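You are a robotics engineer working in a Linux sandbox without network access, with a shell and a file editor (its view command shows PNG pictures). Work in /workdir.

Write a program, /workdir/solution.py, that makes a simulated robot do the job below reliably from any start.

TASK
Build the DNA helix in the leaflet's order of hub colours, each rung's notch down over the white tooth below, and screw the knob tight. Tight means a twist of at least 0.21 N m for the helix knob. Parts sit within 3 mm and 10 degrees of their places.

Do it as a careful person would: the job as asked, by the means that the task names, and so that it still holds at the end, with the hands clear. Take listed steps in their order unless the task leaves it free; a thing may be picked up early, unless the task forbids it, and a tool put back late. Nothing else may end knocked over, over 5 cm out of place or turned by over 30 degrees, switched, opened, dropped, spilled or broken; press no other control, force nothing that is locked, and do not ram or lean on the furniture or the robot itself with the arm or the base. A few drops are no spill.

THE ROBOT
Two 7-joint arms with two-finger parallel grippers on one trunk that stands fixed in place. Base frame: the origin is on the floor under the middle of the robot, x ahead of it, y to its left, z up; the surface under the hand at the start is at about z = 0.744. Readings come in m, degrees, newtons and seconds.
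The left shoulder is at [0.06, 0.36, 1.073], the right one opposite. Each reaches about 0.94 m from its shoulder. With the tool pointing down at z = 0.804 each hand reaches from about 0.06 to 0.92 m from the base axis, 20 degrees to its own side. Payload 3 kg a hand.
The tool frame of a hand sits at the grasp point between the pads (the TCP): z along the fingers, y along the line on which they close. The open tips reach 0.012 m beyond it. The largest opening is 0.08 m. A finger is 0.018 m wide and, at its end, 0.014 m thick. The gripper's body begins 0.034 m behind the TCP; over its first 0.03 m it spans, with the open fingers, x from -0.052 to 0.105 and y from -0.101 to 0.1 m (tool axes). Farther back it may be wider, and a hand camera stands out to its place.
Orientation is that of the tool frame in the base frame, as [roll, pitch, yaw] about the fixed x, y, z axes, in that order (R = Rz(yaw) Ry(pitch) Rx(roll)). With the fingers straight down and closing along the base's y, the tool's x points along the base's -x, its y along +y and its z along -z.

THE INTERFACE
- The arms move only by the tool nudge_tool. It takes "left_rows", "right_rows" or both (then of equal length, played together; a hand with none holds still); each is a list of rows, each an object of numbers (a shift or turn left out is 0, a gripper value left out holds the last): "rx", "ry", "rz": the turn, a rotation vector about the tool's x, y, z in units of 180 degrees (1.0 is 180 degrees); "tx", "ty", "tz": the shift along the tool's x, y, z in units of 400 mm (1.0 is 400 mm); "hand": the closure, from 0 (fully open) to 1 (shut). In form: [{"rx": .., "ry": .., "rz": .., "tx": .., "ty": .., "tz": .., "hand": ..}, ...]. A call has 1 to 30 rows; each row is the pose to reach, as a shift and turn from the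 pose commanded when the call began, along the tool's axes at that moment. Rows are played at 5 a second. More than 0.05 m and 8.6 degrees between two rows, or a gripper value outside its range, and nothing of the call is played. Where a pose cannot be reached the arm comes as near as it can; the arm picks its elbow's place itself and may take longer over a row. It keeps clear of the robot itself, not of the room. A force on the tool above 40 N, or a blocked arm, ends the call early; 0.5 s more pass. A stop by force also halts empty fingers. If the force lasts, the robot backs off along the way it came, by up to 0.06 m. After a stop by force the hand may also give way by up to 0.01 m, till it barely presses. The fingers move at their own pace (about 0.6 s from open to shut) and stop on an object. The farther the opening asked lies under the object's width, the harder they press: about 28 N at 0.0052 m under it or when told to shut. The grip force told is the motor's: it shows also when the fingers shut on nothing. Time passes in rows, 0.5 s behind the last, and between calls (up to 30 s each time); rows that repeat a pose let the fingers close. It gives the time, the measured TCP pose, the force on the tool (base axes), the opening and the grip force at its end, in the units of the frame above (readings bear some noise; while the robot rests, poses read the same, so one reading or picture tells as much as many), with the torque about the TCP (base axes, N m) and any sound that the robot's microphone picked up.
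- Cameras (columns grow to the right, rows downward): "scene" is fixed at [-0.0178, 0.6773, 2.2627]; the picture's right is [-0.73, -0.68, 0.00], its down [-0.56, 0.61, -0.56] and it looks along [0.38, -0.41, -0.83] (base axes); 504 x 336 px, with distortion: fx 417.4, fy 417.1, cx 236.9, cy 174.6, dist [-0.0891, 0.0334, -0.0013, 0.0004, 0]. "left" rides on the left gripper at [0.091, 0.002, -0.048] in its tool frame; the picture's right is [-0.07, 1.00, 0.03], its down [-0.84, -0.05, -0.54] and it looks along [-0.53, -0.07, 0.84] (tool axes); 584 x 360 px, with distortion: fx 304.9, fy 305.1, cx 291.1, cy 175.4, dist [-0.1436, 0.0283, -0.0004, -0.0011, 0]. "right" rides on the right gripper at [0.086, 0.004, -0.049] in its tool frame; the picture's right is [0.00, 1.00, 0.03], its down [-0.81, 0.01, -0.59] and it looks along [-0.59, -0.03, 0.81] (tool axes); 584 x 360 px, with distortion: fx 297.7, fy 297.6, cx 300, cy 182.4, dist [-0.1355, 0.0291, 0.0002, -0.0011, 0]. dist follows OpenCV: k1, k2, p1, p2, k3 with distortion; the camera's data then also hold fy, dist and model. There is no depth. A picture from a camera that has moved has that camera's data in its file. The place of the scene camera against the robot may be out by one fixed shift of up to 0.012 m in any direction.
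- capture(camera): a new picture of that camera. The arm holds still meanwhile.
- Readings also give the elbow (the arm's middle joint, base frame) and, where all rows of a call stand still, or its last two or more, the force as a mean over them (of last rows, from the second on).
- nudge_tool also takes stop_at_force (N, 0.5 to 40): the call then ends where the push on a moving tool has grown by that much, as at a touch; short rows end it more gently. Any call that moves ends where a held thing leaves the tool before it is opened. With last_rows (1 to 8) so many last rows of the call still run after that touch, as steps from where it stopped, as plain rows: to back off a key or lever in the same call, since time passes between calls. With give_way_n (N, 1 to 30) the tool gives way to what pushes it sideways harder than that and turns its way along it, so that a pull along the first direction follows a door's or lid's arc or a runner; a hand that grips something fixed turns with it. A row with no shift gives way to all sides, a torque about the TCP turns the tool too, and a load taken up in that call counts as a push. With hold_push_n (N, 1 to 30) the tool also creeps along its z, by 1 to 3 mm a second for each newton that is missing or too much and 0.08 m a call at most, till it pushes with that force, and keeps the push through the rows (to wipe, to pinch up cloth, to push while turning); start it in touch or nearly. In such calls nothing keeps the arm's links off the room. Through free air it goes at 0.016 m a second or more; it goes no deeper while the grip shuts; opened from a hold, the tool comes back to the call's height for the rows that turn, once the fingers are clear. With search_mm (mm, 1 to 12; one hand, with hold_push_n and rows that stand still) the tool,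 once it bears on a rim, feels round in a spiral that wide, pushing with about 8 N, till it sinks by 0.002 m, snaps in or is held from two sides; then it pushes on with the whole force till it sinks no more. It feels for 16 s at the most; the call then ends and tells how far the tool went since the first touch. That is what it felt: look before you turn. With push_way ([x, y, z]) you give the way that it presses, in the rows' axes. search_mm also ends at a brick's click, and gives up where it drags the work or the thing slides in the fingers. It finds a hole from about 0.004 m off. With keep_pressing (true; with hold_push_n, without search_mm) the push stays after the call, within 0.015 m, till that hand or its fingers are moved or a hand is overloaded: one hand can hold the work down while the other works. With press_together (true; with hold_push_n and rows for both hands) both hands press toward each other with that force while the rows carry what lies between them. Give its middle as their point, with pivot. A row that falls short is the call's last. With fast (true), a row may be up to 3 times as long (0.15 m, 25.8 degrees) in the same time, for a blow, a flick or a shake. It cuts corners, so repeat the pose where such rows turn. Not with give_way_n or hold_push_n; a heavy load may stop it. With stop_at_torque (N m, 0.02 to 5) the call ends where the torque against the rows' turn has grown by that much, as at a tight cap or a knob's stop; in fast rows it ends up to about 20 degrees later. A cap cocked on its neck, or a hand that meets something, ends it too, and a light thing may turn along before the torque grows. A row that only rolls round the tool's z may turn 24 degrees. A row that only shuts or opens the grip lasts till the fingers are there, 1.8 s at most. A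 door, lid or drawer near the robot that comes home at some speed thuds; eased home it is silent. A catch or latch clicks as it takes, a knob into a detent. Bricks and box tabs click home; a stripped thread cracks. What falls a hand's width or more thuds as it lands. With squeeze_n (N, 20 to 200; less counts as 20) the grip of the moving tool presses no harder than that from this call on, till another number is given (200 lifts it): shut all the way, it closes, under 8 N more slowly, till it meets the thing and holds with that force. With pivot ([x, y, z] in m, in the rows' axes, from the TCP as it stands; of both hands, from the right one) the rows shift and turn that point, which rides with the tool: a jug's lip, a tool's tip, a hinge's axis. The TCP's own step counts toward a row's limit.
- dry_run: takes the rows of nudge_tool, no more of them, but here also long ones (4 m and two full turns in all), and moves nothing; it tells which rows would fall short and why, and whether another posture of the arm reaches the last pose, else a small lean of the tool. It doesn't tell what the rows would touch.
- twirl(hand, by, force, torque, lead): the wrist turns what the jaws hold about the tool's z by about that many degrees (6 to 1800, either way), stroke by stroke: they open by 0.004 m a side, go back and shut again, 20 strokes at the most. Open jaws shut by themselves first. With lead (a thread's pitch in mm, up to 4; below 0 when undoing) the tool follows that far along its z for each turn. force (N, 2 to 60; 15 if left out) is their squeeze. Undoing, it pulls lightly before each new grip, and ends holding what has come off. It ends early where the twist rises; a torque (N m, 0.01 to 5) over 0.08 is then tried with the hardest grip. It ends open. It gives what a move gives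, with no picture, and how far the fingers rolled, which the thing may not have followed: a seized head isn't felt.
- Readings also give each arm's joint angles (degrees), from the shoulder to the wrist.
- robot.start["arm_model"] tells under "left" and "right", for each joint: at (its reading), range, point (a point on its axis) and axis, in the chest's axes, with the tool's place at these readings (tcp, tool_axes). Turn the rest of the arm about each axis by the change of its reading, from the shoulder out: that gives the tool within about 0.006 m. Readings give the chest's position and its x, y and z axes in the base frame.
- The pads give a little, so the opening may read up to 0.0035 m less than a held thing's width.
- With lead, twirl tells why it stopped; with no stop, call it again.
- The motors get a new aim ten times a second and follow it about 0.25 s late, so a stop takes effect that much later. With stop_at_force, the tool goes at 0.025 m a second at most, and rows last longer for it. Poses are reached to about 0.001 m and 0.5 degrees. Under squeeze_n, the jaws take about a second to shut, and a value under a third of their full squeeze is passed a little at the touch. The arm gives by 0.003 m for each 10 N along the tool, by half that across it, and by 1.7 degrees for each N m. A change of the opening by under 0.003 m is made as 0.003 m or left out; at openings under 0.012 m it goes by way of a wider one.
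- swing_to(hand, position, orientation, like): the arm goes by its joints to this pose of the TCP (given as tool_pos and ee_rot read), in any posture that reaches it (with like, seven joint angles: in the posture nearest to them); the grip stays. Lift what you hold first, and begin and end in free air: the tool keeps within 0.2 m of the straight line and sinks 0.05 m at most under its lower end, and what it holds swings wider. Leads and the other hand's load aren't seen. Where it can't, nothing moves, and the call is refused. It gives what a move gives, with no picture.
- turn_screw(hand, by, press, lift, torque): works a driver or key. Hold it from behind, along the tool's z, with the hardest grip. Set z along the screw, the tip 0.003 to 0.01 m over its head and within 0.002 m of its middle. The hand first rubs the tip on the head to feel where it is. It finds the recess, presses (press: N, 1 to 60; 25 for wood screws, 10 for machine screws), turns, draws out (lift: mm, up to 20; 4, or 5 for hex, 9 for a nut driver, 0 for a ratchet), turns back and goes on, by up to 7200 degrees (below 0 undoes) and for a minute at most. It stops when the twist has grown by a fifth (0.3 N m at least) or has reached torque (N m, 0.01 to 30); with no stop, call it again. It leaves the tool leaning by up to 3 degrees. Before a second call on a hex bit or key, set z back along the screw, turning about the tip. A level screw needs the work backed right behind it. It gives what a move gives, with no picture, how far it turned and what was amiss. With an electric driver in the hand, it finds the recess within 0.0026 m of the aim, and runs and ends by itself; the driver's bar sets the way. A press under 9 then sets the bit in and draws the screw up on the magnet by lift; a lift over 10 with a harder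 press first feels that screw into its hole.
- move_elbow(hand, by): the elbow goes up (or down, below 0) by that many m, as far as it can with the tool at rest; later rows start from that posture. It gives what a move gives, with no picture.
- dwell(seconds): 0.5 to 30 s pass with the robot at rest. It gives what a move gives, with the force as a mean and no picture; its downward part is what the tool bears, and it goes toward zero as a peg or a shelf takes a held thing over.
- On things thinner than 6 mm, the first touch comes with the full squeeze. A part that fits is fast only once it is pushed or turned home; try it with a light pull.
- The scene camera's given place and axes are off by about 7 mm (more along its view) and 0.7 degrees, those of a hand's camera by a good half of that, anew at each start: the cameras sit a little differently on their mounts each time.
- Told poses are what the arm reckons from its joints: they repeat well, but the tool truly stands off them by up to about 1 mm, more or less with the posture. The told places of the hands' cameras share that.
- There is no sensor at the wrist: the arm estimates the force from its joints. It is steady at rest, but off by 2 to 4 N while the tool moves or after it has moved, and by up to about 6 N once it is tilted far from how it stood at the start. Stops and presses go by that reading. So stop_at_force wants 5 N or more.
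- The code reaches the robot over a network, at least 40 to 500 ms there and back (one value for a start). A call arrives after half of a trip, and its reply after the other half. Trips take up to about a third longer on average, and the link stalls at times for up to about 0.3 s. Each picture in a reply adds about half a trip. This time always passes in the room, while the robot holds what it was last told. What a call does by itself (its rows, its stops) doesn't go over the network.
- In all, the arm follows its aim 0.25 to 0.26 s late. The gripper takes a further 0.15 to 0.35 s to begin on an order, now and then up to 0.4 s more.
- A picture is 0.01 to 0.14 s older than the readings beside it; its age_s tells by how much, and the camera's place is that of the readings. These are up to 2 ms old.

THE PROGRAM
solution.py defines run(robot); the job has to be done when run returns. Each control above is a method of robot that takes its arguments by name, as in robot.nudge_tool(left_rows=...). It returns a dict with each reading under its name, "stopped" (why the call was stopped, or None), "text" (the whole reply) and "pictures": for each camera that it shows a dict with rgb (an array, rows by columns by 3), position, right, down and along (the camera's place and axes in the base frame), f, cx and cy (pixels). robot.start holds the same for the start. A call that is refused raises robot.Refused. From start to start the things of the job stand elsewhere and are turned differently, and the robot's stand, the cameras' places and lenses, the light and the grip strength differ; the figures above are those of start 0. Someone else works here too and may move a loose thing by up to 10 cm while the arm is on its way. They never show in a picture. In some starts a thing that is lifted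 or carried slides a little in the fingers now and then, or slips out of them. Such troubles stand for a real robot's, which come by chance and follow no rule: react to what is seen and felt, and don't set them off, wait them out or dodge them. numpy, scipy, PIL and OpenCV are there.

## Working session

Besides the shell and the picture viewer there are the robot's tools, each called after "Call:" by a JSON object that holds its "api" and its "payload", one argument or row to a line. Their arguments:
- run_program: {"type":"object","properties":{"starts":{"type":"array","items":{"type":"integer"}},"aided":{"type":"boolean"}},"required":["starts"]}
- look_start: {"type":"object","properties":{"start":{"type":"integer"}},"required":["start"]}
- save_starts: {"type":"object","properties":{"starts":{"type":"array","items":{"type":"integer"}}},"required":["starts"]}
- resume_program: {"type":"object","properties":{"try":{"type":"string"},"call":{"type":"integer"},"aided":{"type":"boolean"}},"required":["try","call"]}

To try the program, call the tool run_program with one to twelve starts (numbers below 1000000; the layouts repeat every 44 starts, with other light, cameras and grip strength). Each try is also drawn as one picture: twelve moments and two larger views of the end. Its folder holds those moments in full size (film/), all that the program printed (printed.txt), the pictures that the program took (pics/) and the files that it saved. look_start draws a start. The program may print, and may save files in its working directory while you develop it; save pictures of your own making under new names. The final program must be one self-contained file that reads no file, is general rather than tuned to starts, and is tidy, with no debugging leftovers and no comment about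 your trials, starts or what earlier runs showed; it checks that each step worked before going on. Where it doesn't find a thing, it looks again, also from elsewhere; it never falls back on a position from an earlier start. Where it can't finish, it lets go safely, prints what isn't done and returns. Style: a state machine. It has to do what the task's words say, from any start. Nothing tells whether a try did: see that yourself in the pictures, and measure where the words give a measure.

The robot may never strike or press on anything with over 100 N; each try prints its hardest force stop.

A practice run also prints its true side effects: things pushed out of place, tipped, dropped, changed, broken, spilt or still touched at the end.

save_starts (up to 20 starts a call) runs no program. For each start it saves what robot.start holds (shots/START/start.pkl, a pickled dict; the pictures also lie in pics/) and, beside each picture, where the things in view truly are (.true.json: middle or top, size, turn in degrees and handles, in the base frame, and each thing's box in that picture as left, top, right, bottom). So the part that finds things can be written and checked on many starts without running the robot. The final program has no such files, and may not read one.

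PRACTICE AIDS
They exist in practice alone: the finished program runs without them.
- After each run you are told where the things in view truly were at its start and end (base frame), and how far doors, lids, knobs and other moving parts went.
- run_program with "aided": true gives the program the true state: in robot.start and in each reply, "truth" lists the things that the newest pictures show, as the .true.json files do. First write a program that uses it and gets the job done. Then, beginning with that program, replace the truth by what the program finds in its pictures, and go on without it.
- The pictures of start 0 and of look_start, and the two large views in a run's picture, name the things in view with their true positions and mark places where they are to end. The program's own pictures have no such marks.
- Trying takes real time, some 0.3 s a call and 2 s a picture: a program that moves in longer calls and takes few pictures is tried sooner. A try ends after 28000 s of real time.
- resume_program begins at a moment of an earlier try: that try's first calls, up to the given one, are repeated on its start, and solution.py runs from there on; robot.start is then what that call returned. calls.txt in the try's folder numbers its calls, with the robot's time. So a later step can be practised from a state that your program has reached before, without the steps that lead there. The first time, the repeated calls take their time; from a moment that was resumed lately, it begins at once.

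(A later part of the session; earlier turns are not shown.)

```bash
cd /workdir && sed -n 1,420p src/p4_job.py
```

```text
# ---------------------------------------------------------------------------- moving about
ABOVE = 0.05
MARGINS = (0.0013, 0.0003, -0.001)


class Crew:
    """The two arms in the room: routes, viewpoints, picking up and putting down."""

    def __init__(self, robot):
        readings = dict(robot.start)
        self.arms = [Arm(robot, readings, side) for side in ("left", "right")]
        self.room = Room()

    def other(self, arm):
        return self.arms[arm is self.arms[0]]

    def nearest_first(self, p):
        return sorted(self.arms, key=lambda arm: gap(arm.shoulder, p))

    def forward(self):
        """The bearing from the table's front edge to its back."""
        return bearing(self.room.sheet.R[:, 0]) if self.room.sheet else 0.0

    def bare_spots(self):
        """Places on the table in front of the stand, the freest first."""
        front = placed(self.room.stand.p, self.forward())
        spots = [front((-depth, side, 0.0)) for depth in (0.17, 0.2, 0.23)
                 for side in np.arange(-0.2, 0.21, 0.05)]
        obstacles = self.room.obstacles()

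        def merit(spot):
            room = obstacles.distance(np.array([spot, spot + UP * 0.01])).min()
            farthest = max(gap(spot, arm.shoulder) for arm in self.arms)
            return 4 * min(room, 0.1) - gap(spot, front.p) - 3 * max(farthest - 0.68, 0.0)

        return sorted(spots, key=merit, reverse=True)

    def route(self, arm, goal):
        """The cheapest free way to the goal by way of a few raised poses; None if there is none.
        With a load, height costs more."""
        obstacles, start, load = self.room.obstacles(), arm.aim, arm.load()
        ends = min(obstacles.clearance(arm, pose, arm.opening, load) for pose in (start, goal))
        wanted = min(0.015, ends - 0.001)
        apart = min(0.04, arm.apart(start, self.other(arm)) - 0.002)
        front = self.room.stand.p - heading(self.forward()) * 0.22 if self.room.stand else goal.p
        vias = [start, goal, Pose(front, (start.yaw + goal.yaw) / 2, (start.tilt + goal.tilt) / 2)]
        vias += [pose.shifted(unit(arm.shoulder - pose.p) * 0.12) for pose in (start, goal)]
        nodes = [goal] + [via.at_height(self.room.table + height) for via in vias
                          for height in (0.07, 0.14, 0.25, 0.33)]

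        def passable(pose):
            return (arm.reaches(pose, -0.004) and arm.apart(pose, self.other(arm)) >= apart
                    and obstacles.clearance(arm, pose, arm.opening, load) >= wanted)

        queue, done, serial = [(0.0, 0, 0.0, [start])], set(), count(1)
        while queue:
            _, _, cost, path = heappop(queue)
            here = path[-1]
            if here in done or len(path) > 1 and not all(map(passable, path[-2].towards(here, 0.015, 7))):
                continue
            if here is goal:
                return path[1:]
            done.add(here)
            for node in nodes:
                height = (here.p[2] + node.p[2]) / 2 - self.room.table
                more = cost + 0.02 + np.linalg.norm(node.p - here.p) * (1 + 10 * height * arm.holds())
                heappush(queue, (more + np.linalg.norm(goal.p - node.p), next(serial), more,
                                 path + [node]))
        return None

    def travel(self, arm, goal, within=0.004):
        other = self.other(arm)
        if other.held is None and arm.held is None and arm.apart(goal, other) < 0.08:
            self.park(other)
        path = self.route(arm, goal)
        if path is None and other.held is None:
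            self.park(other)
            path = self.route(arm, goal)
        if path is None:
            raise Trouble(f"no free way for the {arm.side} hand")
        arm.move(*path, step=0.04 if arm.held is None else 0.025, within=within)
        arm.raise_elbow()

    def park(self, arm):
        goal = Pose(np.array([0.38, 0.45 * arm.sign, self.room.table + 0.33]), 0.0)
        if arm.miss(goal) > 0.02:
            path = self.route(arm, goal)
            if path is None:
                raise Trouble(f"no free way back for the {arm.side} hand")
            arm.move(*path, within=0.01)
            arm.raise_elbow()
            arm.untangle()

    def vantages(self, arm, target, stances):
        """Yields those of the stances (distance, yaw, tilt) that the arm can take, as poses
        from which nothing stands before the target."""
        obstacles = self.room.obstacles()
        for distance, yaw, tilt in stances:
            pose = arm.facing(target, distance, yaw, tilt)
            eye = pose.frame(arm.mount.p)
            sight = np.linspace(eye, target + unit(eye - target) * 0.09, 25)
            if (arm.reaches(pose, 0.01) and abs(eye[1] - self.room.stand.p[1]) < 0.52
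                    and obstacles.clearance(arm, pose, OPEN) > 0.02
                    and obstacles.distance(sight).min() > 0.004):
                yield pose

    def look(self, arm, target, distances, turn=0.0, tilts=(0.0, 12.0, 25.0)):
        """Takes the camera to a good place, looking about this far round from straight out
        of the shoulder, and returns its shot; None if there is no such place."""
        yaw = bearing(target - arm.shoulder) + turn
        stances = [(distance, yaw + more, tilt) for more in (0, -20, 20) for distance in distances
                   for tilt in tilts]
        pose = next(self.vantages(arm, target, stances), None)
        if pose is None:
            return None
        self.travel(arm, pose)
        self.open_hand(arm)
        return arm.snap()

    def open_hand(self, arm):
        if arm.opening != OPEN:
            arm.spread(OPEN)

    def can_grip(self, arm, grip, thing, obstacles, margin=MARGINS[0]):
        """Whether the hand can come straight down to this grip, and go up again."""
        pose = arm.unwound(grip.on(thing))
        return (arm.reaches(pose, 0.002)
                and all(obstacles.clearance(arm, pose.shifted(UP * rise), grip.opening) > margin
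                        for rise in (0.0, 0.012, 0.025, ABOVE)))

    def pick_up(self, arm, grip, thing):
        """Grips the thing and lifts it. False if it is no longer where it was seen."""
        pose = arm.unwound(grip.on(thing))
        arm.spread(grip.opening)
        self.travel(arm, pose.shifted(UP * ABOVE), within=0.001)
        fit = fit_thing([arm.view()], parts_of(thing), thing.frame, flat_spread(0.003, 3.0))
        if fit.seen > 40 and (fit.support < 0.25 or gap(fit.frame.p, thing.p) > 0.005):
            return False
        arm.move(pose.shifted(UP * 0.026), within=0.001)
        if arm.feel_to(pose) or arm.aim.p[2] - pose.p[2] < 0.0025:
            arm.spread(0.0)
            arm.held, arm.grip = thing, grip
        if not arm.holds():
            self.let_go(arm, grip.opening)
            return False
        self.room.remove(thing)
        arm.move(arm.aim.shifted(UP * ABOVE), step=0.012)
        self.check_hold(arm)
        return True

    def check_hold(self, arm):
        if not arm.holds():
            raise Trouble(f"the {arm.side} hand lost its load")

    def let_go(self, arm, opening):
        arm.spread(opening)
        arm.held = arm.grip = None
        arm.move(arm.aim.shifted(UP * ABOVE), step=0.012)

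    def can_lay(self, arm, grip, thing, obstacles):
        outline = thing.frame((RUNG_CLOUD if thing.colour else KNOB_CLOUD)[:, :3])
        return obstacles.distance(outline).min() > 0.028 and self.can_grip(arm, grip, thing, obstacles)

    def put_down(self, arm, target):
        """Lays the held thing down as the target says."""
        pose = arm.unwound(arm.grip.on(target))
        self.travel(arm, pose.shifted(UP * ABOVE))
        self.check_hold(arm)
        arm.move(pose.shifted(UP * 0.015), step=0.012)
        arm.feel_to(pose, step=0.0015, force=6.0)
        self.let_go(arm, arm.grip.opening)
        self.room.add(target)

    def layings(self, arm, grip, colour, obstacles):
        """Yields ways for a thing to lie on the bare table that suit this grip, the best first."""
        for spot, turn in product(self.bare_spots()[:9], (0, -25, 25, -50, 50)):
            target = Thing(spot, bearing(spot - arm.shoulder) + turn - grip.local.yaw, colour)
            if self.can_lay(arm, grip, target, obstacles):
                yield target

    def rise(self, arm):
        """Takes the hand straight up till it and its load are clear of everything. A load that
        has caught on something is let down again and left there."""
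        obstacles, start = self.room.obstacles(), arm.aim
        for rise in np.arange(0.0, 0.3, 0.01):
            pose = start.shifted(UP * rise)
            if obstacles.clearance(arm, pose, arm.opening, arm.load()) > 0.012:
                break
        free = arm.feel_to(pose, step=0.005) and arm.reading("wrist_force")[2] > -9.0
        if arm.held and not free:
            arm.feel_to(start)
            self.let_go(arm, arm.grip.opening)

    def empty_hands(self):
        """Gets both hands clear, and lays what they hold on the table."""
        for arm in self.arms:
            arm.resume()
            if arm.held and not arm.holds():
                arm.spread(arm.grip.opening)
                arm.held = arm.grip = None
            self.rise(arm)
        for arm in self.arms:
            if arm.held:
                self.park(self.other(arm))
                target = next(self.layings(arm, arm.grip, arm.held.colour, self.room.obstacles()), None)
                if target is None:
                    raise Trouble("there is no free place on the table")
                self.put_down(arm, target)


# ---------------------------------------------------------------------------- the job
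HOVER = 0.008
PROUD = 0.0017
TRUST = 0.7
TIGHT, SURELY_TIGHT = 0.21, 0.3
PATIENCE = 60
SEARCH = sorted(product(range(-4, 5), range(-2, 3)), key=lambda xy: xy[0] ** 2 + 3 * xy[1] ** 2)
CALIBRATION_STANCES = ((0.28, -70, -20.0), (0.28, -35, 15.0), (0.2, 0, -25.0), (0.26, 0, 22.0),
                       (0.2, 10, 0.0), (0.24, 45, -15.0), (0.2, 85, 5.0), (0.24, 120, -10.0))
Plan = namedtuple("Plan", "cost arm grip thing target")


class State(Enum):
    SURVEY = auto()
    CALIBRATE = auto()
    READ = auto()
    MEASURE_STAND = auto()
    FETCH = auto()
    ALIGN = auto()
    THREAD = auto()
    CHECK_RUNG = auto()
    RESEAT = auto()
    RUN_DOWN = auto()
    TIGHTEN = auto()
    CHECK_KNOB = auto()
    RECOVER = auto()
    GIVE_UP = auto()
    DONE = auto()


class Job(Crew):
    """One method for each state; each returns the next state."""

    def __init__(self, robot):
        super().__init__(robot)
        self.calibrated = self.stand_measured = self.stand_yaw_known = self.led_home = False
        self.order = self.placer = self.goal = self.entry = self.misfit = self.came_from = None
        self.survey_shots, self.not_knobs, self.twists = [], [], []
        self.knob_gap = 0.0
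        self.patience = PATIENCE

    def run(self, state=State.SURVEY):
        """Each step uses up patience, a trouble more of it; each part that is set renews it."""
        while state is not State.DONE:
            self.patience -= 1
            try:
                following = getattr(self, state.name.lower())()
            except (Trouble, ValueError, cv2.error) as trouble:
                print(f"{state.name}: {trouble}")
                self.patience -= 4
                following = State.DONE if state is State.GIVE_UP else State.RECOVER
            self.came_from, state = state, following
            if self.patience <= 0 and state is not State.DONE:
                state = State.GIVE_UP

    # ---- looking round
    def survey(self):
        room, self.survey_shots = self.room, []
        for x, spread, yaw in ((0.6, 0.235, 0.0), (0.52, 0.15, 25.0), (0.66, 0.2, -20.0)):
            for arm in self.arms:
                for step, tilt in ((-0.04, -18.0), (0.04, -3.0)):
                    place = np.array([x + step, arm.sign * spread - 0.065, room.table + 0.375])
                    self.travel(arm, Pose(place, yaw * arm.sign, tilt))
                    self.open_hand(arm)
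                    self.survey_shots.append((arm, arm.snap()))
            if self.take_stock(self.survey_shots):
                break
        if room.stand is None or not room.rungs + room.stack:
            raise Trouble("the kit is not to be seen")
        if not self.calibrated:
            return State.CALIBRATE
        if self.order is None:
            return State.READ
        if not self.stand_measured:
            return State.MEASURE_STAND
        return self.go_on()

    def go_on(self):
        """A part that is not on the table may be on the rod."""
        room = self.room
        if len(room.rungs) + len(room.stack) < RUNG_COUNT:
            return State.CHECK_RUNG
        if len(room.stack) == RUNG_COUNT and not room.knob:
            return State.CHECK_KNOB
        room.rod_taken = False
        return State.FETCH

    def take_stock(self, shots):
        """Finds all things in these shots, and tells whether nothing is missing."""
        room, patch = self.room, self.room.patch()
        for arm in self.arms:
            arm.cast *= colour_cast([arm.develop(shot) for taker, shot in shots if taker is arm],
                                    level_grid(patch[0], 0.25, 0.4, 0.005))
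        stands = find_stands([arm.develop(shot) for arm, shot in shots], patch[0], 0.25, 0.42,
                             room.stack_parts())
        if not stands:
            return False
        if room.stand is None or gap(stands[0], room.stand.p) > 0.005:
            room.stand = Thing(stands[0], room.stand.yaw if room.stand else 0.0)
            self.stand_measured = False
        views = [arm.develop(shot, room.screens()) for arm, shot in shots]
        room.trays = find_trays(views, *patch)
        sightings = [(np.linalg.norm(rung.p - view.frame.p), rung) for view in views
                     for rung in find_rungs(view, *patch, room.ground)]
        room.rungs = []
        for _, rung in sorted(sightings, key=lambda sighting: sighting[0]):
            if room.is_free(rung.p, 0.028):
                room.rungs.append(rung)
        knobs = [] if room.rod_taken and len(room.stack) == RUNG_COUNT else self.knobs_in(views)
        room.knob = Thing(min(knobs, key=self.vain_looks)) if knobs else None
        if not self.calibrated:
            return len(room.rungs) >= RUNG_COUNT - 2 and len(room.trays) == 2
        knob = room.knob is not None and not self.vain_looks(room.knob.p)
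        parts = len(room.rungs) + len(room.stack) + knob + room.rod_taken
        return parts == RUNG_COUNT + 1 and len(room.trays) == 2

    def knobs_in(self, views):
        """The places near the kit where something like the knob shows, the likeliest first."""
        room = self.room
        middle, *halves = room.patch()
        return [room.ground(p) for p in find_knobs(views, middle + UP * TRAY_FLOOR / 2, *halves)
                if room.is_free(p, 0.025) and (gap(p, room.stand.p) < 0.36
                                               or any(gap(p, tray.p) < 0.28 for tray in room.trays))]

    def vain_looks(self, place):
        """How often a close look has found no knob there."""
        return sum(gap(place, spot) < 0.02 for spot in self.not_knobs)

    def calibrate(self):
        """Feels the table's height, and finds how the cameras sit from views of the rungs."""
        room, shots = self.room, list(self.survey_shots)
        table = self.feel_table(self.nearest_first(room.stand.p)[0])
        for thing in [room.stand, *room.trays, *room.rungs]:
            thing.p[2] += table - room.table
        room.table = table
        for arm in self.arms:
            nearest = sorted(room.rungs, key=lambda rung: gap(rung.p, arm.shoulder))[:3]
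            middle = np.mean([rung.p for rung in nearest], axis=0)
            shots += [(arm, self.look(arm, middle, (distance, distance + 0.05, distance + 0.1),
                                      turn * arm.sign, (tilt, tilt / 2)))
                      for distance, turn, tilt in CALIBRATION_STANCES]
        for _ in range(2):
            views = [(self.arms.index(arm), arm.develop(shot)) for arm, shot in shots if shot]
            fixes = fit_mounts([(camera, view, rung) for camera, view in views
                                for rung in find_rungs(view, *room.patch(), room.ground)])
            if fixes is None:
                raise Trouble("the cameras' views do not agree")
            for arm, fix in zip(self.arms, fixes):
                arm.fix = arm.fix @ fix
        self.calibrated = True
        return State.SURVEY

    def feel_table(self, arm):
        spot = self.bare_spots()[0]
        pose = arm.unwound(Pose(spot + UP * 0.012, bearing(spot - arm.shoulder)))
        arm.spread(0.02)
        self.travel(arm, pose.shifted(UP * 0.04))
        for step in (0.002, 0.0006):
            if arm.feel_to(pose.shifted(-UP * 0.025), step, force=6.0):
                raise Trouble("the table is not to be felt")
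            height = arm.tool().p[2] - 0.012
            arm.move(arm.aim.shifted(UP * 0.005))
        arm.move(pose.shifted(UP * 0.06))
        return height

    def read(self):
        room = self.room
        counts = Counter(rung.colour for rung in room.rungs)
        if counts.total() != RUNG_COUNT:
            raise Trouble(f"{counts.total()} rungs are to be seen")
        target = room.stand.p + (0.3, 0.0, HEADER_HEIGHT)
        votes = Counter()
        for attempt, arm in enumerate(np.repeat(self.nearest_first(target), 5)):
            turn = (0, 8, -8, 16, -16)[attempt % 5] - bearing(target - arm.shoulder)
            nearest = 0.3 + 0.02 * (attempt % 3) if attempt else 0.42
            shot = self.look(arm, target, np.arange(nearest, 0.62, 0.025), turn + self.forward(),
                             (32.0, 26.0, 38.0))
            header = shot and find_header(arm.develop(shot), room.stand.p)
            if not header:
                continue
            target = header((0.0, -0.05, 0.0))
            reading = read_header(arm.develop(shot), header, counts)
            if reading:
                order, room.sheet = reading
                target = room.sheet((0.0, -0.05, 0.0))
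                votes[order] += 1
                if 2 * votes[order] - votes.total() >= 2:
                    self.order = order
                    print("The leaflet's order:", ", ".join(order))
                    return State.SURVEY
        raise Trouble("the leaflet is not to be read")

    def measure_stand(self):
        """Finds the rod's place and the way that the topmost tooth points."""
        room, level = self.room, len(self.room.stack)
        views = self.views_of(room.seat(level))
        fit = fit_outline(views, BASE_PARTS + ROD_PARTS, room.stand.frame, flat_spread(0.004, 0.0))
        if fit.support < 0.3:
            raise Trouble("the stand is not where it was")
        room.stand.p = fit.frame.p
        if level == RUNG_COUNT or self.stand_yaw_known and self.go_on() is State.CHECK_RUNG:
            yaw = room.stand.yaw
        elif level == 0:
            yaw = find_tooth(views, room.stand.p)
        else:
            top = find_threaded(views, self.place_of(level - 1), room.stand.p)
            yaw = top and top.yaw - TWIST * (level - 1)
        if yaw is None:
```

```bash
cd /workdir && sed -n 421,803p src/p4_job.py
```

```text
            raise Trouble("the topmost tooth is not to be seen")
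        room.stand.yaw = yaw
        self.stand_measured = self.stand_yaw_known = True
        return self.go_on()

    def look_closely(self, thing):
        """The thing as a close look finds it, with its neighbours and tray brought up to date."""
        room, arm = self.room, self.nearest_first(thing.p)[0]
        views = []
        for turn in (0.0, 60.0 * arm.sign, -60.0 * arm.sign):
            shot = self.look(arm, thing.p, (0.2, 0.24, 0.28, 0.33), turn, (-8.0, 5.0, 18.0))
            if shot is None:
                continue
            views.append(arm.develop(shot, room.screens()))
            for tray in room.trays:
                fit = fit_outline(views, TRAY_PARTS, tray.frame, flat_spread(0.003, 1.0))
                if fit.seen > 60 and fit.support > 0.35:
                    tray.p, tray.yaw = fit.frame.p, upright(fit.frame).yaw
            seen = find_rungs(views[-1], thing.p, 0.13, 0.13, room.ground)
            room.rungs = seen + [old for old in room.rungs
                                 if all(gap(old.p, new.p) > 0.028 for new in seen)]
            if thing.colour:
                found = [rung for rung in seen
                         if rung.colour == thing.colour and gap(rung.p, thing.p) < 0.028]
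            else:
                found = [Thing(place) for place in find_knobs(views, thing.p, 0.04, 0.04)
                         if len(views) > 1 and room.is_free(place, 0.02)]
                room.knob = found[0] if found else thing
            if found and len(room.rungs) + len(room.stack) <= RUNG_COUNT:
                return found[0]
        if not thing.colour:
            self.not_knobs.append(thing.p)
        raise Trouble(f"the {thing.name} is not where it was")

    # ---- fetching
    def place_of(self, level):
        """The part of this level as it is to sit on the stand."""
        colour = self.order[level] if level < RUNG_COUNT else ""
        return Thing(self.room.seat(level), self.room.stand.yaw + TWIST * level, colour)

    def hover(self, arm, grip, goal):
        """The pose that has the goal's part just over the rod's tip."""
        rise = self.room.table + ROD_TOP + HOVER - goal.p[2]
        return arm.unwound(grip.on(goal)).shifted(UP * rise)

    def can_lead(self, arm, grip, goal, margin):
        """Whether the hand can go with this grip all the way along the rod."""
        obstacles = self.room.obstacles(without=self.room.stand)
        seated = arm.unwound(grip.on(goal))
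        return all(arm.reaches(pose, margin) and obstacles.clearance(arm, pose, grip.opening) > margin
                   for pose in (seated, *seated.towards(self.hover(arm, grip, goal), 0.02, 90.0)))

    def placing_cost(self, arm, grip, goal):
        if not self.can_lead(arm, grip, goal, 0.003):
            return np.inf
        seated = arm.unwound(grip.on(goal))
        return (abs(arm.twist(seated)) / 200 + 5 * max(0.06 - arm.spare_reach(seated), 0.0)
                + self.watch_post(arm, grip, goal)[0])

    def placings(self, goal):
        """The (arm, grip) pairs that can bring the goal's part down the rod, the best first."""
        options = sorted(((min(self.placing_cost(arm, grip, way) for way in goal.turnings()), arm, grip)
                          for arm in self.arms
                          for grip in (THREADING_GRIPS if goal.colour else [SCREWING_GRIP])),
                         key=lambda option: option[0])
        return [(arm, grip) for cost, arm, grip in options if cost < min(options[0][0] + 0.5, 10)]

    def watch_post(self, placer, grip, goal):
        """(cost, pose) for the other hand to see the held part and the rod from the side."""
        watcher, hub = self.other(placer), self.room.stand.p + UP * (ROD_TOP + HOVER + 0.008)
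        hover, seated = self.hover(placer, grip, goal), placer.unwound(grip.on(goal))
        hand = hand_cloud(grip.width)
        spots = hover.frame(hand[:, :3])

        def cost(stance):
            distance, yaw, tilt = stance
            return abs(abs(yaw - hover.yaw) - 90) / 60 + 5 * (distance - 0.28) + abs(tilt - 32) / 60

        yaws = hover.yaw + np.outer((-1, 1), np.arange(45, 136, 15)).ravel()
        for stance in sorted(product((0.28, 0.32, 0.37, 0.43), yaws, (32.0, 42.0, 52.0)), key=cost):
            pose = watcher.facing(hub - UP * 0.03, *stance)
            eye = pose.frame(watcher.mount.p)
            sight = np.linspace(eye, hub + unit(eye - hub) * HUB_RADIUS, 40)
            if (watcher.reaches(pose, 0.01)
                    and min(watcher.apart(pose, placer, held) for held in (hover, seated)) > 0.05
                    and np.min(np.linalg.norm(sight[:, None] - spots, axis=2) - hand[:, 3]) > 0.004
                    and next(self.vantages(watcher, hub - UP * 0.03, [stance]), None)):
                return cost(stance), pose
        return np.inf, None

    def plan_fetch(self, thing, placings, room):
        """How to take the thing: straight to the rod if a placing hand can grip it as it lies,
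        else to a place on the table where one can. None if it is out of reach."""
        obstacles, emptied = room.obstacles(), room.obstacles(without=thing)

        def ways(arm, grip, margin=MARGINS[0]):
            free = [way for way in thing.turnings()
                    if self.can_grip(arm, grip, way, obstacles, margin)]
            return sorted(free, key=lambda way: abs(arm.twist(arm.unwound(grip.on(way)))))

        for arm, grip in placings:
            for way in ways(arm, grip):
                return Plan(-1.0, arm, grip, way, None)
        targets = list(self.layings(*placings[0], thing.colour, emptied))
        for margin, grip, arm in product(MARGINS, carrying_grips(bool(thing.colour)),
                                         self.nearest_first(thing.p)):
            for way, target in product(ways(arm, grip, margin)[:1], targets):
                for turned_target in target.turnings():
                    if self.can_lay(arm, grip, turned_target, emptied):
                        return Plan(grip.cost + 10 * MARGINS.index(margin), arm, grip, way,
                                    turned_target)
        return None

    def can_wait(self, thing, placings):
        """Low for a thing that is easy to take now, or that the growing stack will shut in."""
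        later = replace(self.room, stack=[thing] * RUNG_COUNT)
        plans = [self.plan_fetch(thing, placings, room) for room in (self.room, later)]
        cost_now, cost_later = (plan.cost if plan else 40.0 for plan in plans)
        return cost_now - 0.5 * cost_later

    def fetch(self):
        room, goal = self.room, self.place_of(len(self.room.stack))
        placings = self.placings(goal)
        if not placings:
            raise Trouble(f"no hand can bring the {goal.name} down the rod")
        things = [thing for thing in (*room.rungs, room.knob) if thing and thing.colour == goal.colour]
        if not things:
            raise Trouble(f"no {goal.name} is to be seen")
        thing = min(things, key=lambda thing: self.can_wait(thing, placings))
        plan = self.plan_fetch(self.look_closely(thing), placings, room)
        if plan is None:
            raise Trouble(f"the {goal.name} cannot be gripped")
        self.park(self.other(plan.arm))
        if not self.pick_up(plan.arm, plan.grip, plan.thing):
            raise Trouble(f"the {goal.name} did not come into the hand")
        if plan.target:
            self.put_down(plan.arm, plan.target)
            return State.FETCH
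        self.placer = plan.arm
        self.goal = min(goal.turnings(), key=lambda way: self.placing_cost(plan.arm, plan.grip, way))
        return State.ALIGN

    # ---- bringing a part down the rod
    def sight_rod(self, view):
        """The level direction across this view, and how far the rod shows off its place."""
        room = self.room
        across, offset = rod_offset(view, room.stand.p, self.goal.p[2] - room.table + 0.006)
        if offset is None:
            self.stand_measured = False
            raise Trouble("the rod is not where it was")
        return across, offset

    def sight_held(self, view):
        """The held part's place in the other hand's view, if it sits in the fingers as it should."""
        placer = self.placer
        self.check_hold(placer)
        expected = placer.held_frame()
        fit = fit_thing([view], parts_of(placer.held), expected,
                        (0.004, 0.0002, 0.003, 0.3, 4.0, 0.3), placer.fingers(0.001))
        slide = expected.inverse() @ fit.frame
        if fit.support < 0.35 or np.abs(slide.p).max() > 0.004 or slide.R[2, 2] < np.cos(0.09):
            raise Trouble(f"the {placer.held.name} has slid in the fingers")
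        return fit.frame.p

    def align(self):
        """Brings the held part over the rod, going by both hands' cameras."""
        placer, watcher, goal = self.placer, self.other(self.placer), self.goal
        hover = self.hover(placer, placer.grip, goal)
        self.travel(placer, hover.shifted(UP * 0.02))
        placer.move(hover, step=0.01, within=0.001)
        self.check_hold(placer)
        self.travel(watcher, self.watch_post(placer, placer.grip, goal)[1])
        shot = watcher.snap()
        held = self.sight_held(watcher.develop(shot))
        side, side_offset = self.sight_rod(watcher.develop(shot, placer.fingers(0.001)))
        load = moved(parts_of(placer.held), placer.held_frame())
        front, front_offset = self.sight_rod(placer.view(load))
        rod = goal.p + np.linalg.solve(np.array([side, front, UP]), (side_offset, front_offset, 0))
        self.entry = hover.shifted(TRUST * (rod - held) * (1, 1, 0))
        return State.THREAD

    def feel_in(self, start, depth, spacing, tries):
        """Takes the held part down by this depth, trying places round the start till it goes."""
        placer = self.placer
        for step in SEARCH[:tries]:
            over = start.shifted(turned(start.yaw) @ (*step, 0.0) * spacing)
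            placer.move(placer.aim.at_height(start.p[2]), over, step=0.005)
            self.check_hold(placer)
            if placer.feel_to(over.shifted(-UP * depth), step=0.0012, force=6.0):
                return True
        return False

    def thread(self):
        """Feels for the rod's tip with the held part, leads the part down, and lets go. A rung
        also has to pass the shoulder under the rod's thread."""
        placer, goal = self.placer, self.goal
        if not self.feel_in(self.entry, HOVER + 0.007, 0.0015, 33):
            self.stand_measured = False
            raise Trouble(f"the {goal.name} did not go on to the rod")
        self.sight_held(self.other(placer).view())
        if goal.colour and self.feel_in(placer.aim.shifted(UP * (0.01 - THREAD_LENGTH)),
                                        0.008, 0.001, 11):
            sink = goal.p[2] - placer.held_frame().p[2]
            seated = replace(placer.aim, p=placer.tool().p + UP * sink)
            placer.feel_to(seated.shifted(UP * 0.008), step=0.005)
            placer.feel_to(seated, step=0.001, force=6.0)
            self.led_home = placer.holds() and placer.miss(seated) < 0.002
        placer.spread(placer.grip.opening)
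        placer.held = placer.grip = None
        placer.move(placer.aim.backed_off(0.075), step=0.012)
        return State.CHECK_RUNG if goal.colour else State.CHECK_KNOB

    def check_rung(self):
        """Makes sure that the newest rung sits down over the tooth. One glance will do for a
        rung that was led all the way on to another one."""
        room, goal = self.room, self.place_of(len(self.room.stack))
        glance, self.led_home, rung = self.led_home and room.stack, False, None
        if glance:
            self.open_hand(self.placer)
            fit = fit_threaded([self.placer.view()], goal, room.stand.p)
            if fit.support > 0.4 and fit.seen > 40 and fit.frame.p[2] - goal.p[2] < PROUD:
                rung = goal
        room.rod_taken = True
        rung = rung or find_threaded(self.views_of(goal.p), goal, room.stand.p)
        if rung is None:
            return self.not_on_rod(goal)
        turn = wrap(rung.yaw - goal.yaw)
        if rung.p[2] - goal.p[2] > PROUD or abs(turn) > 12.0:
            self.misfit = rung
            return State.RESEAT
        room.stand.yaw += turn - np.clip(turn, -2.0, 2.0)
        room.stack.append(goal)
        room.rod_taken = False
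        self.patience = PATIENCE
        return State.FETCH

    def not_on_rod(self, goal):
        """The stand may have been moved, so this is believed only right after a survey."""
        if self.came_from not in (State.SURVEY, State.MEASURE_STAND):
            raise Trouble(f"the {goal.name} is not to be seen on the rod")
        self.room.rod_taken = False
        return State.FETCH

    def views_of(self, target):
        """Views of a point on the rod's axis from several sides."""
        shots = [(arm, self.look(arm, target, (0.2, 0.23, 0.26, 0.3), turn * arm.sign, tilts))
                 for arm in self.arms
                 for turn, tilts in ((40.0, (10, 20, 0)), (-15.0, (0, 10, 20)), (-70.0, (10, 20, 0)))]
        views = [arm.develop(shot) for arm, shot in shots if shot]
        if not views:
            raise Trouble("no camera gets a view of the stand")
        return views

    def reseat(self):
        """Turns a rung that rides on the tooth to and fro, with the fingers loosely round its
        bar, for its notch to find the tooth. Lifting it would jam it on the rod."""
        rung, goal = self.misfit, self.place_of(len(self.room.stack))
        print(f"The {rung.name} is not down over the tooth.")
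        turn = wrap(goal.yaw - rung.yaw)
        turns = [np.clip(turn, -40.0, 40.0)] if abs(turn) > 40 else [turn + 12, turn - 12, turn + 3]
        ways = [rung]
        for yaw in rung.yaw + np.array(turns):
            steps = int(abs(yaw - ways[-1].yaw) / 1.5) + 2
            ways += [replace(rung, yaw=yaw) for yaw in np.linspace(ways[-1].yaw, yaw, steps)]
        for arm, grip in product(self.nearest_first(rung.p), THREADING_GRIPS):
            poses = [arm.unwound(grip.on(way)) for way in ways]
            if all(self.can_lead(arm, grip, way, 0.002) for way in ways[::4]):
                self.park(self.other(arm))
                arm.spread(grip.opening)
                self.travel(arm, poses[0].backed_off(0.075), within=0.001)
                if arm.feel_to(poses[0]):
                    arm.spread(0.016)
                    arm.play(poses, stop_at_force=12.0)
                    arm.spread(grip.opening)
                arm.move(arm.aim.backed_off(0.075), step=0.012)
                self.patience -= 8
                return State.CHECK_RUNG
        raise Trouble(f"no hand gets at the {rung.name}")

    # ---- the knob
    def take_knob(self, turn):
        """Brings the open fingers round the knob on the rod, with this much of the wrist's
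        clockwise travel in hand beyond the middle, and feels that it is there."""
        goal = self.place_of(RUNG_COUNT)
        arm = self.nearest_first(goal.p)[0]
        pose = arm.unwound(SCREWING_GRIP.on(goal)).shifted(UP * max(self.knob_gap, 0.0))
        pose = replace(pose, yaw=pose.yaw - arm.twist(pose) + turn)
        self.park(self.other(arm))
        arm.spread(SCREWING_GRIP.opening)
        self.travel(arm, pose.shifted(UP * ABOVE), within=0.001)
        there = arm.feel_to(pose) and abs(arm.spread(0.0) - SCREWING_GRIP.width) < 0.0035
        arm.spread(SCREWING_GRIP.opening)
        if not there:
            raise Trouble("the fingers do not get round the knob")
        return arm, pose

    def run_down(self):
        """Spins the knob down with a squeeze so light that the fingers slip once it sits."""
        arm, pose = self.take_knob(0.0)
        left = 360.0 * self.knob_gap / PITCH + 60.0
        while left > 45.0:
            arm.call("twirl", hand=arm.side, by=min(left, 1440.0), lead=1000 * PITCH, force=8)
            left -= max(arm.readings["fingers rolled"], 360.0)
        arm.resume()
        arm.spread(SCREWING_GRIP.opening)
        arm.move(arm.aim.shifted(UP * ABOVE), pose.shifted(UP * ABOVE))
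        self.patience -= 5
        return State.CHECK_KNOB

    def tighten(self):
        """One stroke with the full grip, pressing the stand on to the table. The twist is the
        wrist's torque over what it reads with open fingers, as a mean over four small turns."""
        arm, pose = self.take_knob(60.0)

        def stroke(**options):
            for _ in range(24):
                arm.play([replace(arm.aim, yaw=arm.aim.yaw - 5.0)] * 3, **options)
                yield arm.reading("torque")[2]

        idle = np.mean(list(stroke()))
        arm.move(pose, within=0.001)
        arm.spread(0.0)
        arm.play([arm.aim] * 8, hold_push_n=10.0)
        torques, twist = [], 0.0
        for torque in stroke(hold_push_n=10.0):
            torques.append(torque - idle)
            twist = max(twist, sum(torques[-4:]) / 4)
            slid_down = pose.p[2] - arm.tool().p[2] > 0.0045
            if twist >= SURELY_TIGHT or slid_down:
                break
        self.twists.append(twist)
        arm.spread(SCREWING_GRIP.opening)
        arm.resume()
        self.let_go(arm, OPEN)
        self.patience -= 3
        return State.CHECK_KNOB

    def check_knob(self):
        """Sees how far the knob stands over the top rung, and what it still needs. Weak fingers
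        slip before it is surely tight; then it has to prove tight in two strokes."""
        room, goal = self.room, self.place_of(RUNG_COUNT)
        room.rod_taken = True
        shots = [(arm, self.look(arm, goal.p, (0.22, 0.26, 0.3), turn, (35.0, 27.0, 20.0)))
                 for arm, turn in product(self.arms, (-25.0, 25.0))]
        views = [arm.develop(shot) for arm, shot in shots if shot]
        fits = [fit_outline(views, KNOB_PARTS, placed(goal.p + UP * lift),
                            (0.002, 0.002, 0.003, 0, 0, 0)) for lift in (0.0, 0.004, 0.008, 0.012)]
        fit = max(fits, key=lambda fit: fit.support)
        if fit.support < 0.4:
            return self.not_on_rod(goal)
        room.stand.p[:2] = fit.frame.p[:2]
        self.knob_gap = float(fit.frame.p[2] - goal.p[2])
        if self.knob_gap > PROUD:
            return State.RUN_DOWN
        twist = max(self.twists, default=0.0)
        if twist < SURELY_TIGHT and sum(stroke >= TIGHT for stroke in self.twists) < 2:
            return State.TIGHTEN
        for arm in self.arms:
            self.park(arm)
        print(f"The helix is built, and the knob took a twist of {twist:.2f} N m.")
        return State.DONE

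    # ---- when something has gone wrong
    def recover(self):
        self.empty_hands()
        for arm in self.arms:
            self.park(arm)
        return State.SURVEY

    def give_up(self):
        try:
            self.empty_hands()
            for arm in self.arms:
                self.park(arm)
        except Trouble as trouble:
            print(f"The hands are not clear: {trouble}")
        print(f"Not done: {RUNG_COUNT - len(self.room.stack)} rungs are still to be set, "
              "and the knob is not tight.")
        return State.DONE


def run(robot):
    Job(robot).run()
```

```bash
cd /workdir && sed -n 1,300p src/p2_vision.py
```

```text
# ---------------------------------------------------------------------------- shapes
# A part is convex. Its tone names what marks it out in a picture; without one it only hides.
Part = namedtuple("Part", "points tone")


def drum(radius, low, high, tone=None):
    ring = heading(np.arange(0.0, 360.0, 6.0)) * radius
    return Part(np.vstack([ring + UP * low, ring + UP * high]), tone)


def block(xs, ys, zs, tone=None):
    return Part(np.array(list(product(xs, ys, zs)), float), tone)


@lru_cache
def rung_parts(colour):
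    across, heights = (-BAR_HALF, BAR_HALF), (BAR_LOW, BAR_HIGH)
    parts = [drum(HUB_RADIUS, 0.0, HUB_HEIGHT, colour),
             drum(HUB_RADIUS, HUB_HEIGHT, HUB_HEIGHT, "any"),
             drum(HOLE_RADIUS, HUB_HEIGHT, HUB_HEIGHT, "dark"),
             block((-BAR_END, -BAR_ROOT), across, heights, colour),
             block((BAR_ROOT, BAR_END), across, heights, PARTNER[colour])]
    parts += [block((side * BAR_END, side * RUNG_HALF), (-CAP_HALF, CAP_HALF), (0.001, 0.014))
              for side in (-1, 1)]
    tooth = drum(0.003, HUB_HEIGHT, HUB_HEIGHT + TOOTH_HEIGHT).points
    parts.append(Part(tooth + heading(NOTCH + TWIST) * TOOTH_ORBIT, None))
    parts.append(block((-0.004, 0.004), (-HUB_RADIUS, -0.012), (0.0, HUB_HEIGHT)))
    return parts


BASE_PARTS = [drum(BASE_RADIUS, 0.0, BASE_HEIGHT, "black")]
ROD_PARTS = [drum(ROD_RADIUS, COLLAR_TOP, ROD_TOP, "any")]
STAND_PARTS = BASE_PARTS + ROD_PARTS + [drum(HUB_RADIUS, COLLAR_TOP, COLLAR_TOP, "any")]
KNOB_PARTS = [drum(KNOB_RADIUS - 0.0014, STEM_HEIGHT, KNOB_HEIGHT - 0.001, "black"),
              drum(STEM_RADIUS, 0.0, STEM_HEIGHT, "black")]
TRAY_PARTS = [block((-TRAY_HALF[0], TRAY_HALF[0]), (-TRAY_HALF[1], TRAY_HALF[1]),
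                    (0.0, TRAY_RIM), "tan")]


def parts_of(thing):
    return rung_parts(thing.colour) if thing.colour else KNOB_PARTS


def finger_parts(opening, margin):
    """The two fingers in the tool's frame."""
    inner = opening / 2 - margin
    tips = block((-0.009 - margin, 0.009 + margin), (inner, inner + 0.014 + 2 * margin),
                 (0.012 + margin,)).points
    roots = block((-0.012 - margin, 0.012 + margin), (inner, inner + 0.03 + 2 * margin),
                  (-0.04,)).points
    return [Part(np.vstack([tips, roots]) * (1, side, 1), None) for side in (-1, 1)]


def moved(parts, frame):
    """The parts as mere screens, put in this frame."""
    return [Part(frame(part.points), None) for part in parts]


# ---------------------------------------------------------------------------- pictures
def told_frame(picture):
    axes = np.array([picture["right"], picture["down"], picture["along"]], float).T
    return Frame(Rotation.from_matrix(axes).as_matrix(), np.array(picture["position"], float))


class View:
    """A picture with the place of its camera. What the screens hide reads as NaN."""

    def __init__(self, picture, frame, cast, screens=()):
        self.frame = frame
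        self.focal = np.array([picture["f"], picture.get("fy", picture["f"])])
        self.centre = np.array([picture["cx"], picture["cy"]])
        self.dist = np.array(picture.get("dist", np.zeros(5)), float)
        self.rgb = (picture["rgb"] / cast).astype(np.float32)
        self.blind = np.zeros(self.rgb.shape[:2], np.uint8)
        for screen in screens:
            hull = cv2.convexHull(np.round(self.project(screen.points)).astype(np.int32))
            cv2.fillConvexPoly(self.blind, hull, 1)

    def project(self, points, frame=None):
        local = (frame or self.frame).inverse()(points)
        depth = np.maximum(local[..., 2], 0.01)
        x, y = local[..., 0] / depth, local[..., 1] / depth
        k1, k2, p1, p2, k3 = self.dist
        r2 = np.minimum(x * x + y * y, 3.0)
        gain = 1 + r2 * (k1 + r2 * (k2 + r2 * k3))
        bent = np.stack([x * (gain + 2 * p1 * y) + p2 * (r2 + 2 * x * x),
                         y * (gain + 2 * p2 * x) + p1 * (r2 + 2 * y * y)], axis=-1)
        return np.clip(bent * self.focal + self.centre, -1e4, 1e4)

    def on_level(self, pixel, z):
        """The point at height z that this pixel shows."""
        bent = ((np.asarray(pixel, float) - self.centre) / self.focal).reshape(1, 1, 2)
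        flat = cv2.undistortPoints(bent, np.eye(3), self.dist).ravel()
        ray = self.frame.R @ np.append(flat, 1.0)
        return self.frame.p + ray * (z - self.frame.p[2]) / ray[2]

    @cached_property
    def tones(self):
        """For each tone a picture that rises by about 1 from the background to the thing."""
        smooth = cv2.GaussianBlur(self.rgb, (0, 0), 0.6)
        smooth[self.blind > 0] = np.nan
        total = smooth.sum(axis=2) + 15.0
        red, green, blue = np.moveaxis(smooth, 2, 0) / total
        chroma = (red - green) / np.sqrt(2) + 1j * (red + green - 2 * blue) / np.sqrt(6)
        tones = {"dark": -2.0 * np.log(total), "vivid": np.abs(chroma) / 0.25}
        for colour, hue in HUE.items():
            tint = chroma * np.exp(-1j * np.radians(hue))
            tones[colour] = np.clip(tint.real - 1.2 * np.abs(tint.imag), 0.0, None) / 0.22
        tan = (chroma * np.exp(-1j * np.radians(TRAY_HUE))).real
        tones["tan"] = np.clip(tan, 0.0, 0.07) / 0.05
        tones["black"] = tones["dark"] - 0.4 * tones["tan"]
        tones["any"] = np.dstack([tones["dark"], 4 * chroma.real, 4 * chroma.imag])
        return {name: layer.astype(np.float32) for name, layer in tones.items()}

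    def read(self, tone, pixels):
        pixels = pixels.astype(np.float32)
        return cv2.remap(self.tones[tone], pixels[..., 0], pixels[..., 1], cv2.INTER_LINEAR,
                         borderValue=np.nan)

    def sample(self, tone, points):
        return self.read(tone, self.project(points))

    def paint(self, colour, points):
        """From 0 to 1, how surely each point shows in this colour."""
        return np.clip((self.sample(colour, points) - 0.4) / 0.2, 0.0, 1.0)

    def shows(self, point):
        return bool(np.isfinite(self.sample("dark", np.reshape(point, (1, 1, 3)))))


def level_grid(middle, half_x, half_y, step):
    """Points of a level patch, rows along x and columns along y."""
    xs, ys = np.meshgrid(np.arange(-half_x, half_x, step), np.arange(-half_y, half_y, step),
                         indexing="ij")
    return middle + np.stack([xs, ys, np.zeros_like(xs)], axis=-1)


def colour_cast(views, grid):
    """The tint of the grey table, which is the least warm of the large things in this patch."""
    rgb = np.array([cv2.remap(cv2.blur(view.rgb, (7, 7)), view.project(grid).astype(np.float32),
                              None, cv2.INTER_NEAREST) for view in views])
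    rgb = rgb[np.isfinite([view.sample("dark", grid) for view in views]) & (rgb.min(axis=3) > 30)]
    tints = rgb / rgb.mean(axis=1, keepdims=True)
    cast = tints[np.argsort(tints[:, 0] - tints[:, 2])[len(tints) // 4]]
    for _ in range(5):
        cast = tints[np.linalg.norm(tints - cast, axis=1) < 0.06].mean(axis=0)
    return cast


def mean_seen(layers, least=1):
    """The mean of the layers without what is hidden, made up with zeros to this many."""
    return np.nansum(layers, axis=0) / np.maximum(np.isfinite(layers).sum(axis=0), least)


def peaks(score, floor, apart):
    """Indices of the local maxima above the floor, best first."""
    crest = cv2.dilate(score, np.ones((apart, apart), np.uint8))
    found = np.argwhere((score >= crest) & (score > floor))
    return sorted(map(tuple, found), key=lambda index: -score[index])


# ---------------------------------------------------------------------------- outline fitting
Fit = namedtuple("Fit", "frame support seen")


def outline(view, frame, parts, screens):
    """Yields tone, points (in the thing's frame) and outward picture normals along the parts'
    outlines, without the stretches that lie behind another part, merge with one of the same
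    tone, or meet a screen. A flat part is a marking on top, which hides nothing."""
    solids = [frame(part.points) for part in parts] + [screen.points for screen in screens]
    tones = [part.tone for part in parts] + [None] * len(screens)
    marking = [np.ptp(part.points[:, 2]) == 0 for part in parts] + [False] * len(screens)
    depths = [np.linalg.norm(points.mean(axis=0) - view.frame.p) for points in solids[:len(parts)]]
    depths += [0.0] * len(screens)
    flats = [view.project(points) for points in solids]
    rings = [cv2.convexHull(flat.astype(np.float32), returnPoints=False)[:, 0] for flat in flats]
    walls = []
    for flat, ring in zip(flats, rings):
        sides = np.roll(flat[ring], -1, axis=0) - flat[ring]
        lengths = np.linalg.norm(sides, axis=1) + 1e-9
        walls.append((flat[ring], sides[:, ::-1] * (1, -1) / lengths[:, None], lengths))
    for index, part in enumerate(parts):
        if part.tone is None:
            continue
        _, normals, lengths = walls[index]
        ends = np.cumsum(lengths)
        marks = np.linspace(0.0, ends[-1], int(np.clip(ends[-1] / 2, 8, 400)), endpoint=False)
        side = np.searchsorted(ends, marks, side="right")
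        corners = part.points[rings[index]]
        left = ((ends[side] - marks) / lengths[side])[:, None]
        points = corners[side] * left + np.roll(corners, -1, axis=0)[side] * (1 - left)
        pixels = view.project(frame(points))
        depth = np.linalg.norm(frame(points) - view.frame.p, axis=1)
        free = np.ones(len(points), bool)
        for other, (starts, outward, _) in enumerate(walls):
            if other == index or marking[other] or marking[index] and tones[other]:
                continue
            outside = np.max(pixels @ outward.T - np.sum(starts * outward, axis=1), axis=1)
            if tones[other] == part.tone or marking[index] or other >= len(parts):
                free &= outside > 1.0
            else:
                free &= (outside > -2.0) | (depth < depths[other])
        if free.any():
            yield part.tone, points[free], normals[side][free]


def edges(view, tone, pixels, normals, reach):
    """Where the tone falls off along each normal: the offset in pixels, whether there is such
    an edge, and whether the place shows in the picture at all."""
    steps = np.arange(-reach - 1.5, reach + 1.6, 0.5)
    profile = view.read(tone, pixels[:, None] + steps[:, None] * normals[:, None])
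    fall = profile[:, :-4] - profile[:, 4:]
    if tone == "any":
        fall = np.linalg.norm(fall, axis=2)
    visible = np.isfinite(fall).all(axis=1)
    fall = np.nan_to_num(fall)
    steps = steps[2:-2]
    crest = (fall[:, 1:-1] >= fall[:, :-2]) & (fall[:, 1:-1] > fall[:, 2:])
    merit = crest * fall[:, 1:-1] * np.exp(-0.5 * (steps[1:-1] / reach) ** 2)
    best = np.argmax(merit, axis=1)
    before, peak, after = (fall[np.arange(len(fall)), best + shift] for shift in range(3))
    bend = np.maximum(2 * peak - before - after, 1e-6)
    offset = steps[best + 1] + 0.25 * np.clip((after - before) / bend, -1, 1)
    return offset, visible & (merit.max(axis=1) > 0.12), visible


def nudged(frame, change):
    """The frame after a small shift (m) and turn (degrees) along its own x, y, z."""
    return frame @ placed(change[:3], change[5], change[4], change[3])


def fit_outline(views, parts, frame, spread, screens=(), reaches=(5, 3, 2, 1.5, 1.5)):
    """Moves the frame till the parts' outlines lie on the edges in the views. The spread says
    how far it may be off along and about its x, y and z. Support is the share of the outline
    in view that found its edge."""
    spread = np.asarray(spread, float)
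    change = np.zeros(6)
    support = seen = 0
    for reach in reaches:
        now = nudged(frame, change * spread)
        probes = [nudged(frame, (change + 0.01 * axis) * spread) for axis in np.eye(6)]
        slopes, offsets, seen = [np.zeros((0, 6))], [np.zeros(0)], 0
        for view in views:
            for tone, points, normals in outline(view, now, parts, screens):
                pixels = view.project(now(points))
                offset, found, visible = edges(view, tone, pixels, normals, reach)
                slope = [np.sum((view.project(probe(points)) - pixels) * normals, axis=1) / 0.01
                         for probe in probes]
                slopes.append(np.transpose(slope)[found])
                offsets.append(offset[found])
                seen += int(visible.sum())
        slopes, offsets = np.vstack(slopes), np.concatenate(offsets)
        step = np.zeros(6)
        for width in (reach, reach / 2, reach / 3, reach / 3):
            weights = 0.5 / (1 + ((offsets - slopes @ step) / width) ** 2) ** 2
            weighted = slopes.T * weights
            step = np.linalg.solve(weighted @ slopes + np.eye(6), weighted @ offsets - change)
        change += step
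        support = np.sum(np.abs(offsets - slopes @ step) < 1.0) / max(seen, 1)
    return Fit(nudged(frame, change * spread), support, seen)


def fit_thing(views, parts, frame, spread, screens=()):
    """The bars pin a rung down except along their length, so several places are tried."""
    fits = [fit_outline(views, parts, frame @ placed((slide, 0.0, 0.0)), spread, screens)
            for slide in (0.0, 0.005, -0.005)]
    return max(fits, key=lambda fit: fit.support)


def flat_spread(shift, turn):
    return (shift, shift, 0.0, 0.0, 0.0, turn)


def upright(frame, colour=""):
    return Thing(frame.p, bearing(frame.R[:, 0]), colour)


# ---------------------------------------------------------------------------- finding things
YAWS = np.arange(0.0, 360.0, 4.0)


def bar_match(views, hub, colour):
    """For each of the YAWS, from 0 to 1, how well a rung's two bars show around this point."""
    spokes = heading(YAWS)[:, None] * np.linspace(0.021, 0.044, 8)[:, None]
    own, other = (mean_seen(np.hstack([view.paint(tone, hub + side * spokes) for view in views]).T, 8)
                  for tone, side in ((colour, -1), (PARTNER[colour], 1)))
    return gaussian_filter1d(np.sqrt(own * other), 1.5, mode="wrap")


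def find_rungs(view, middle, half_x, half_y, ground):
    """The rungs that lie flat within this patch; ground(p) is the floor's point under p."""
    grid = level_grid(middle + UP * BAR_HIGH, half_x, half_y, 0.002)
    disc = cv2.getStructuringElement(cv2.MORPH_ELLIPSE, (15, 15)).astype(np.float32)
    hints = []
    for colour in HUE:
        filled = cv2.filter2D(np.nan_to_num(view.paint(colour, grid)), -1, disc / disc.sum())
        for index in peaks(cv2.GaussianBlur(filled, (0, 0), 1.0), 0.55, 9):
            bars = bar_match([view], grid[index], colour)
```

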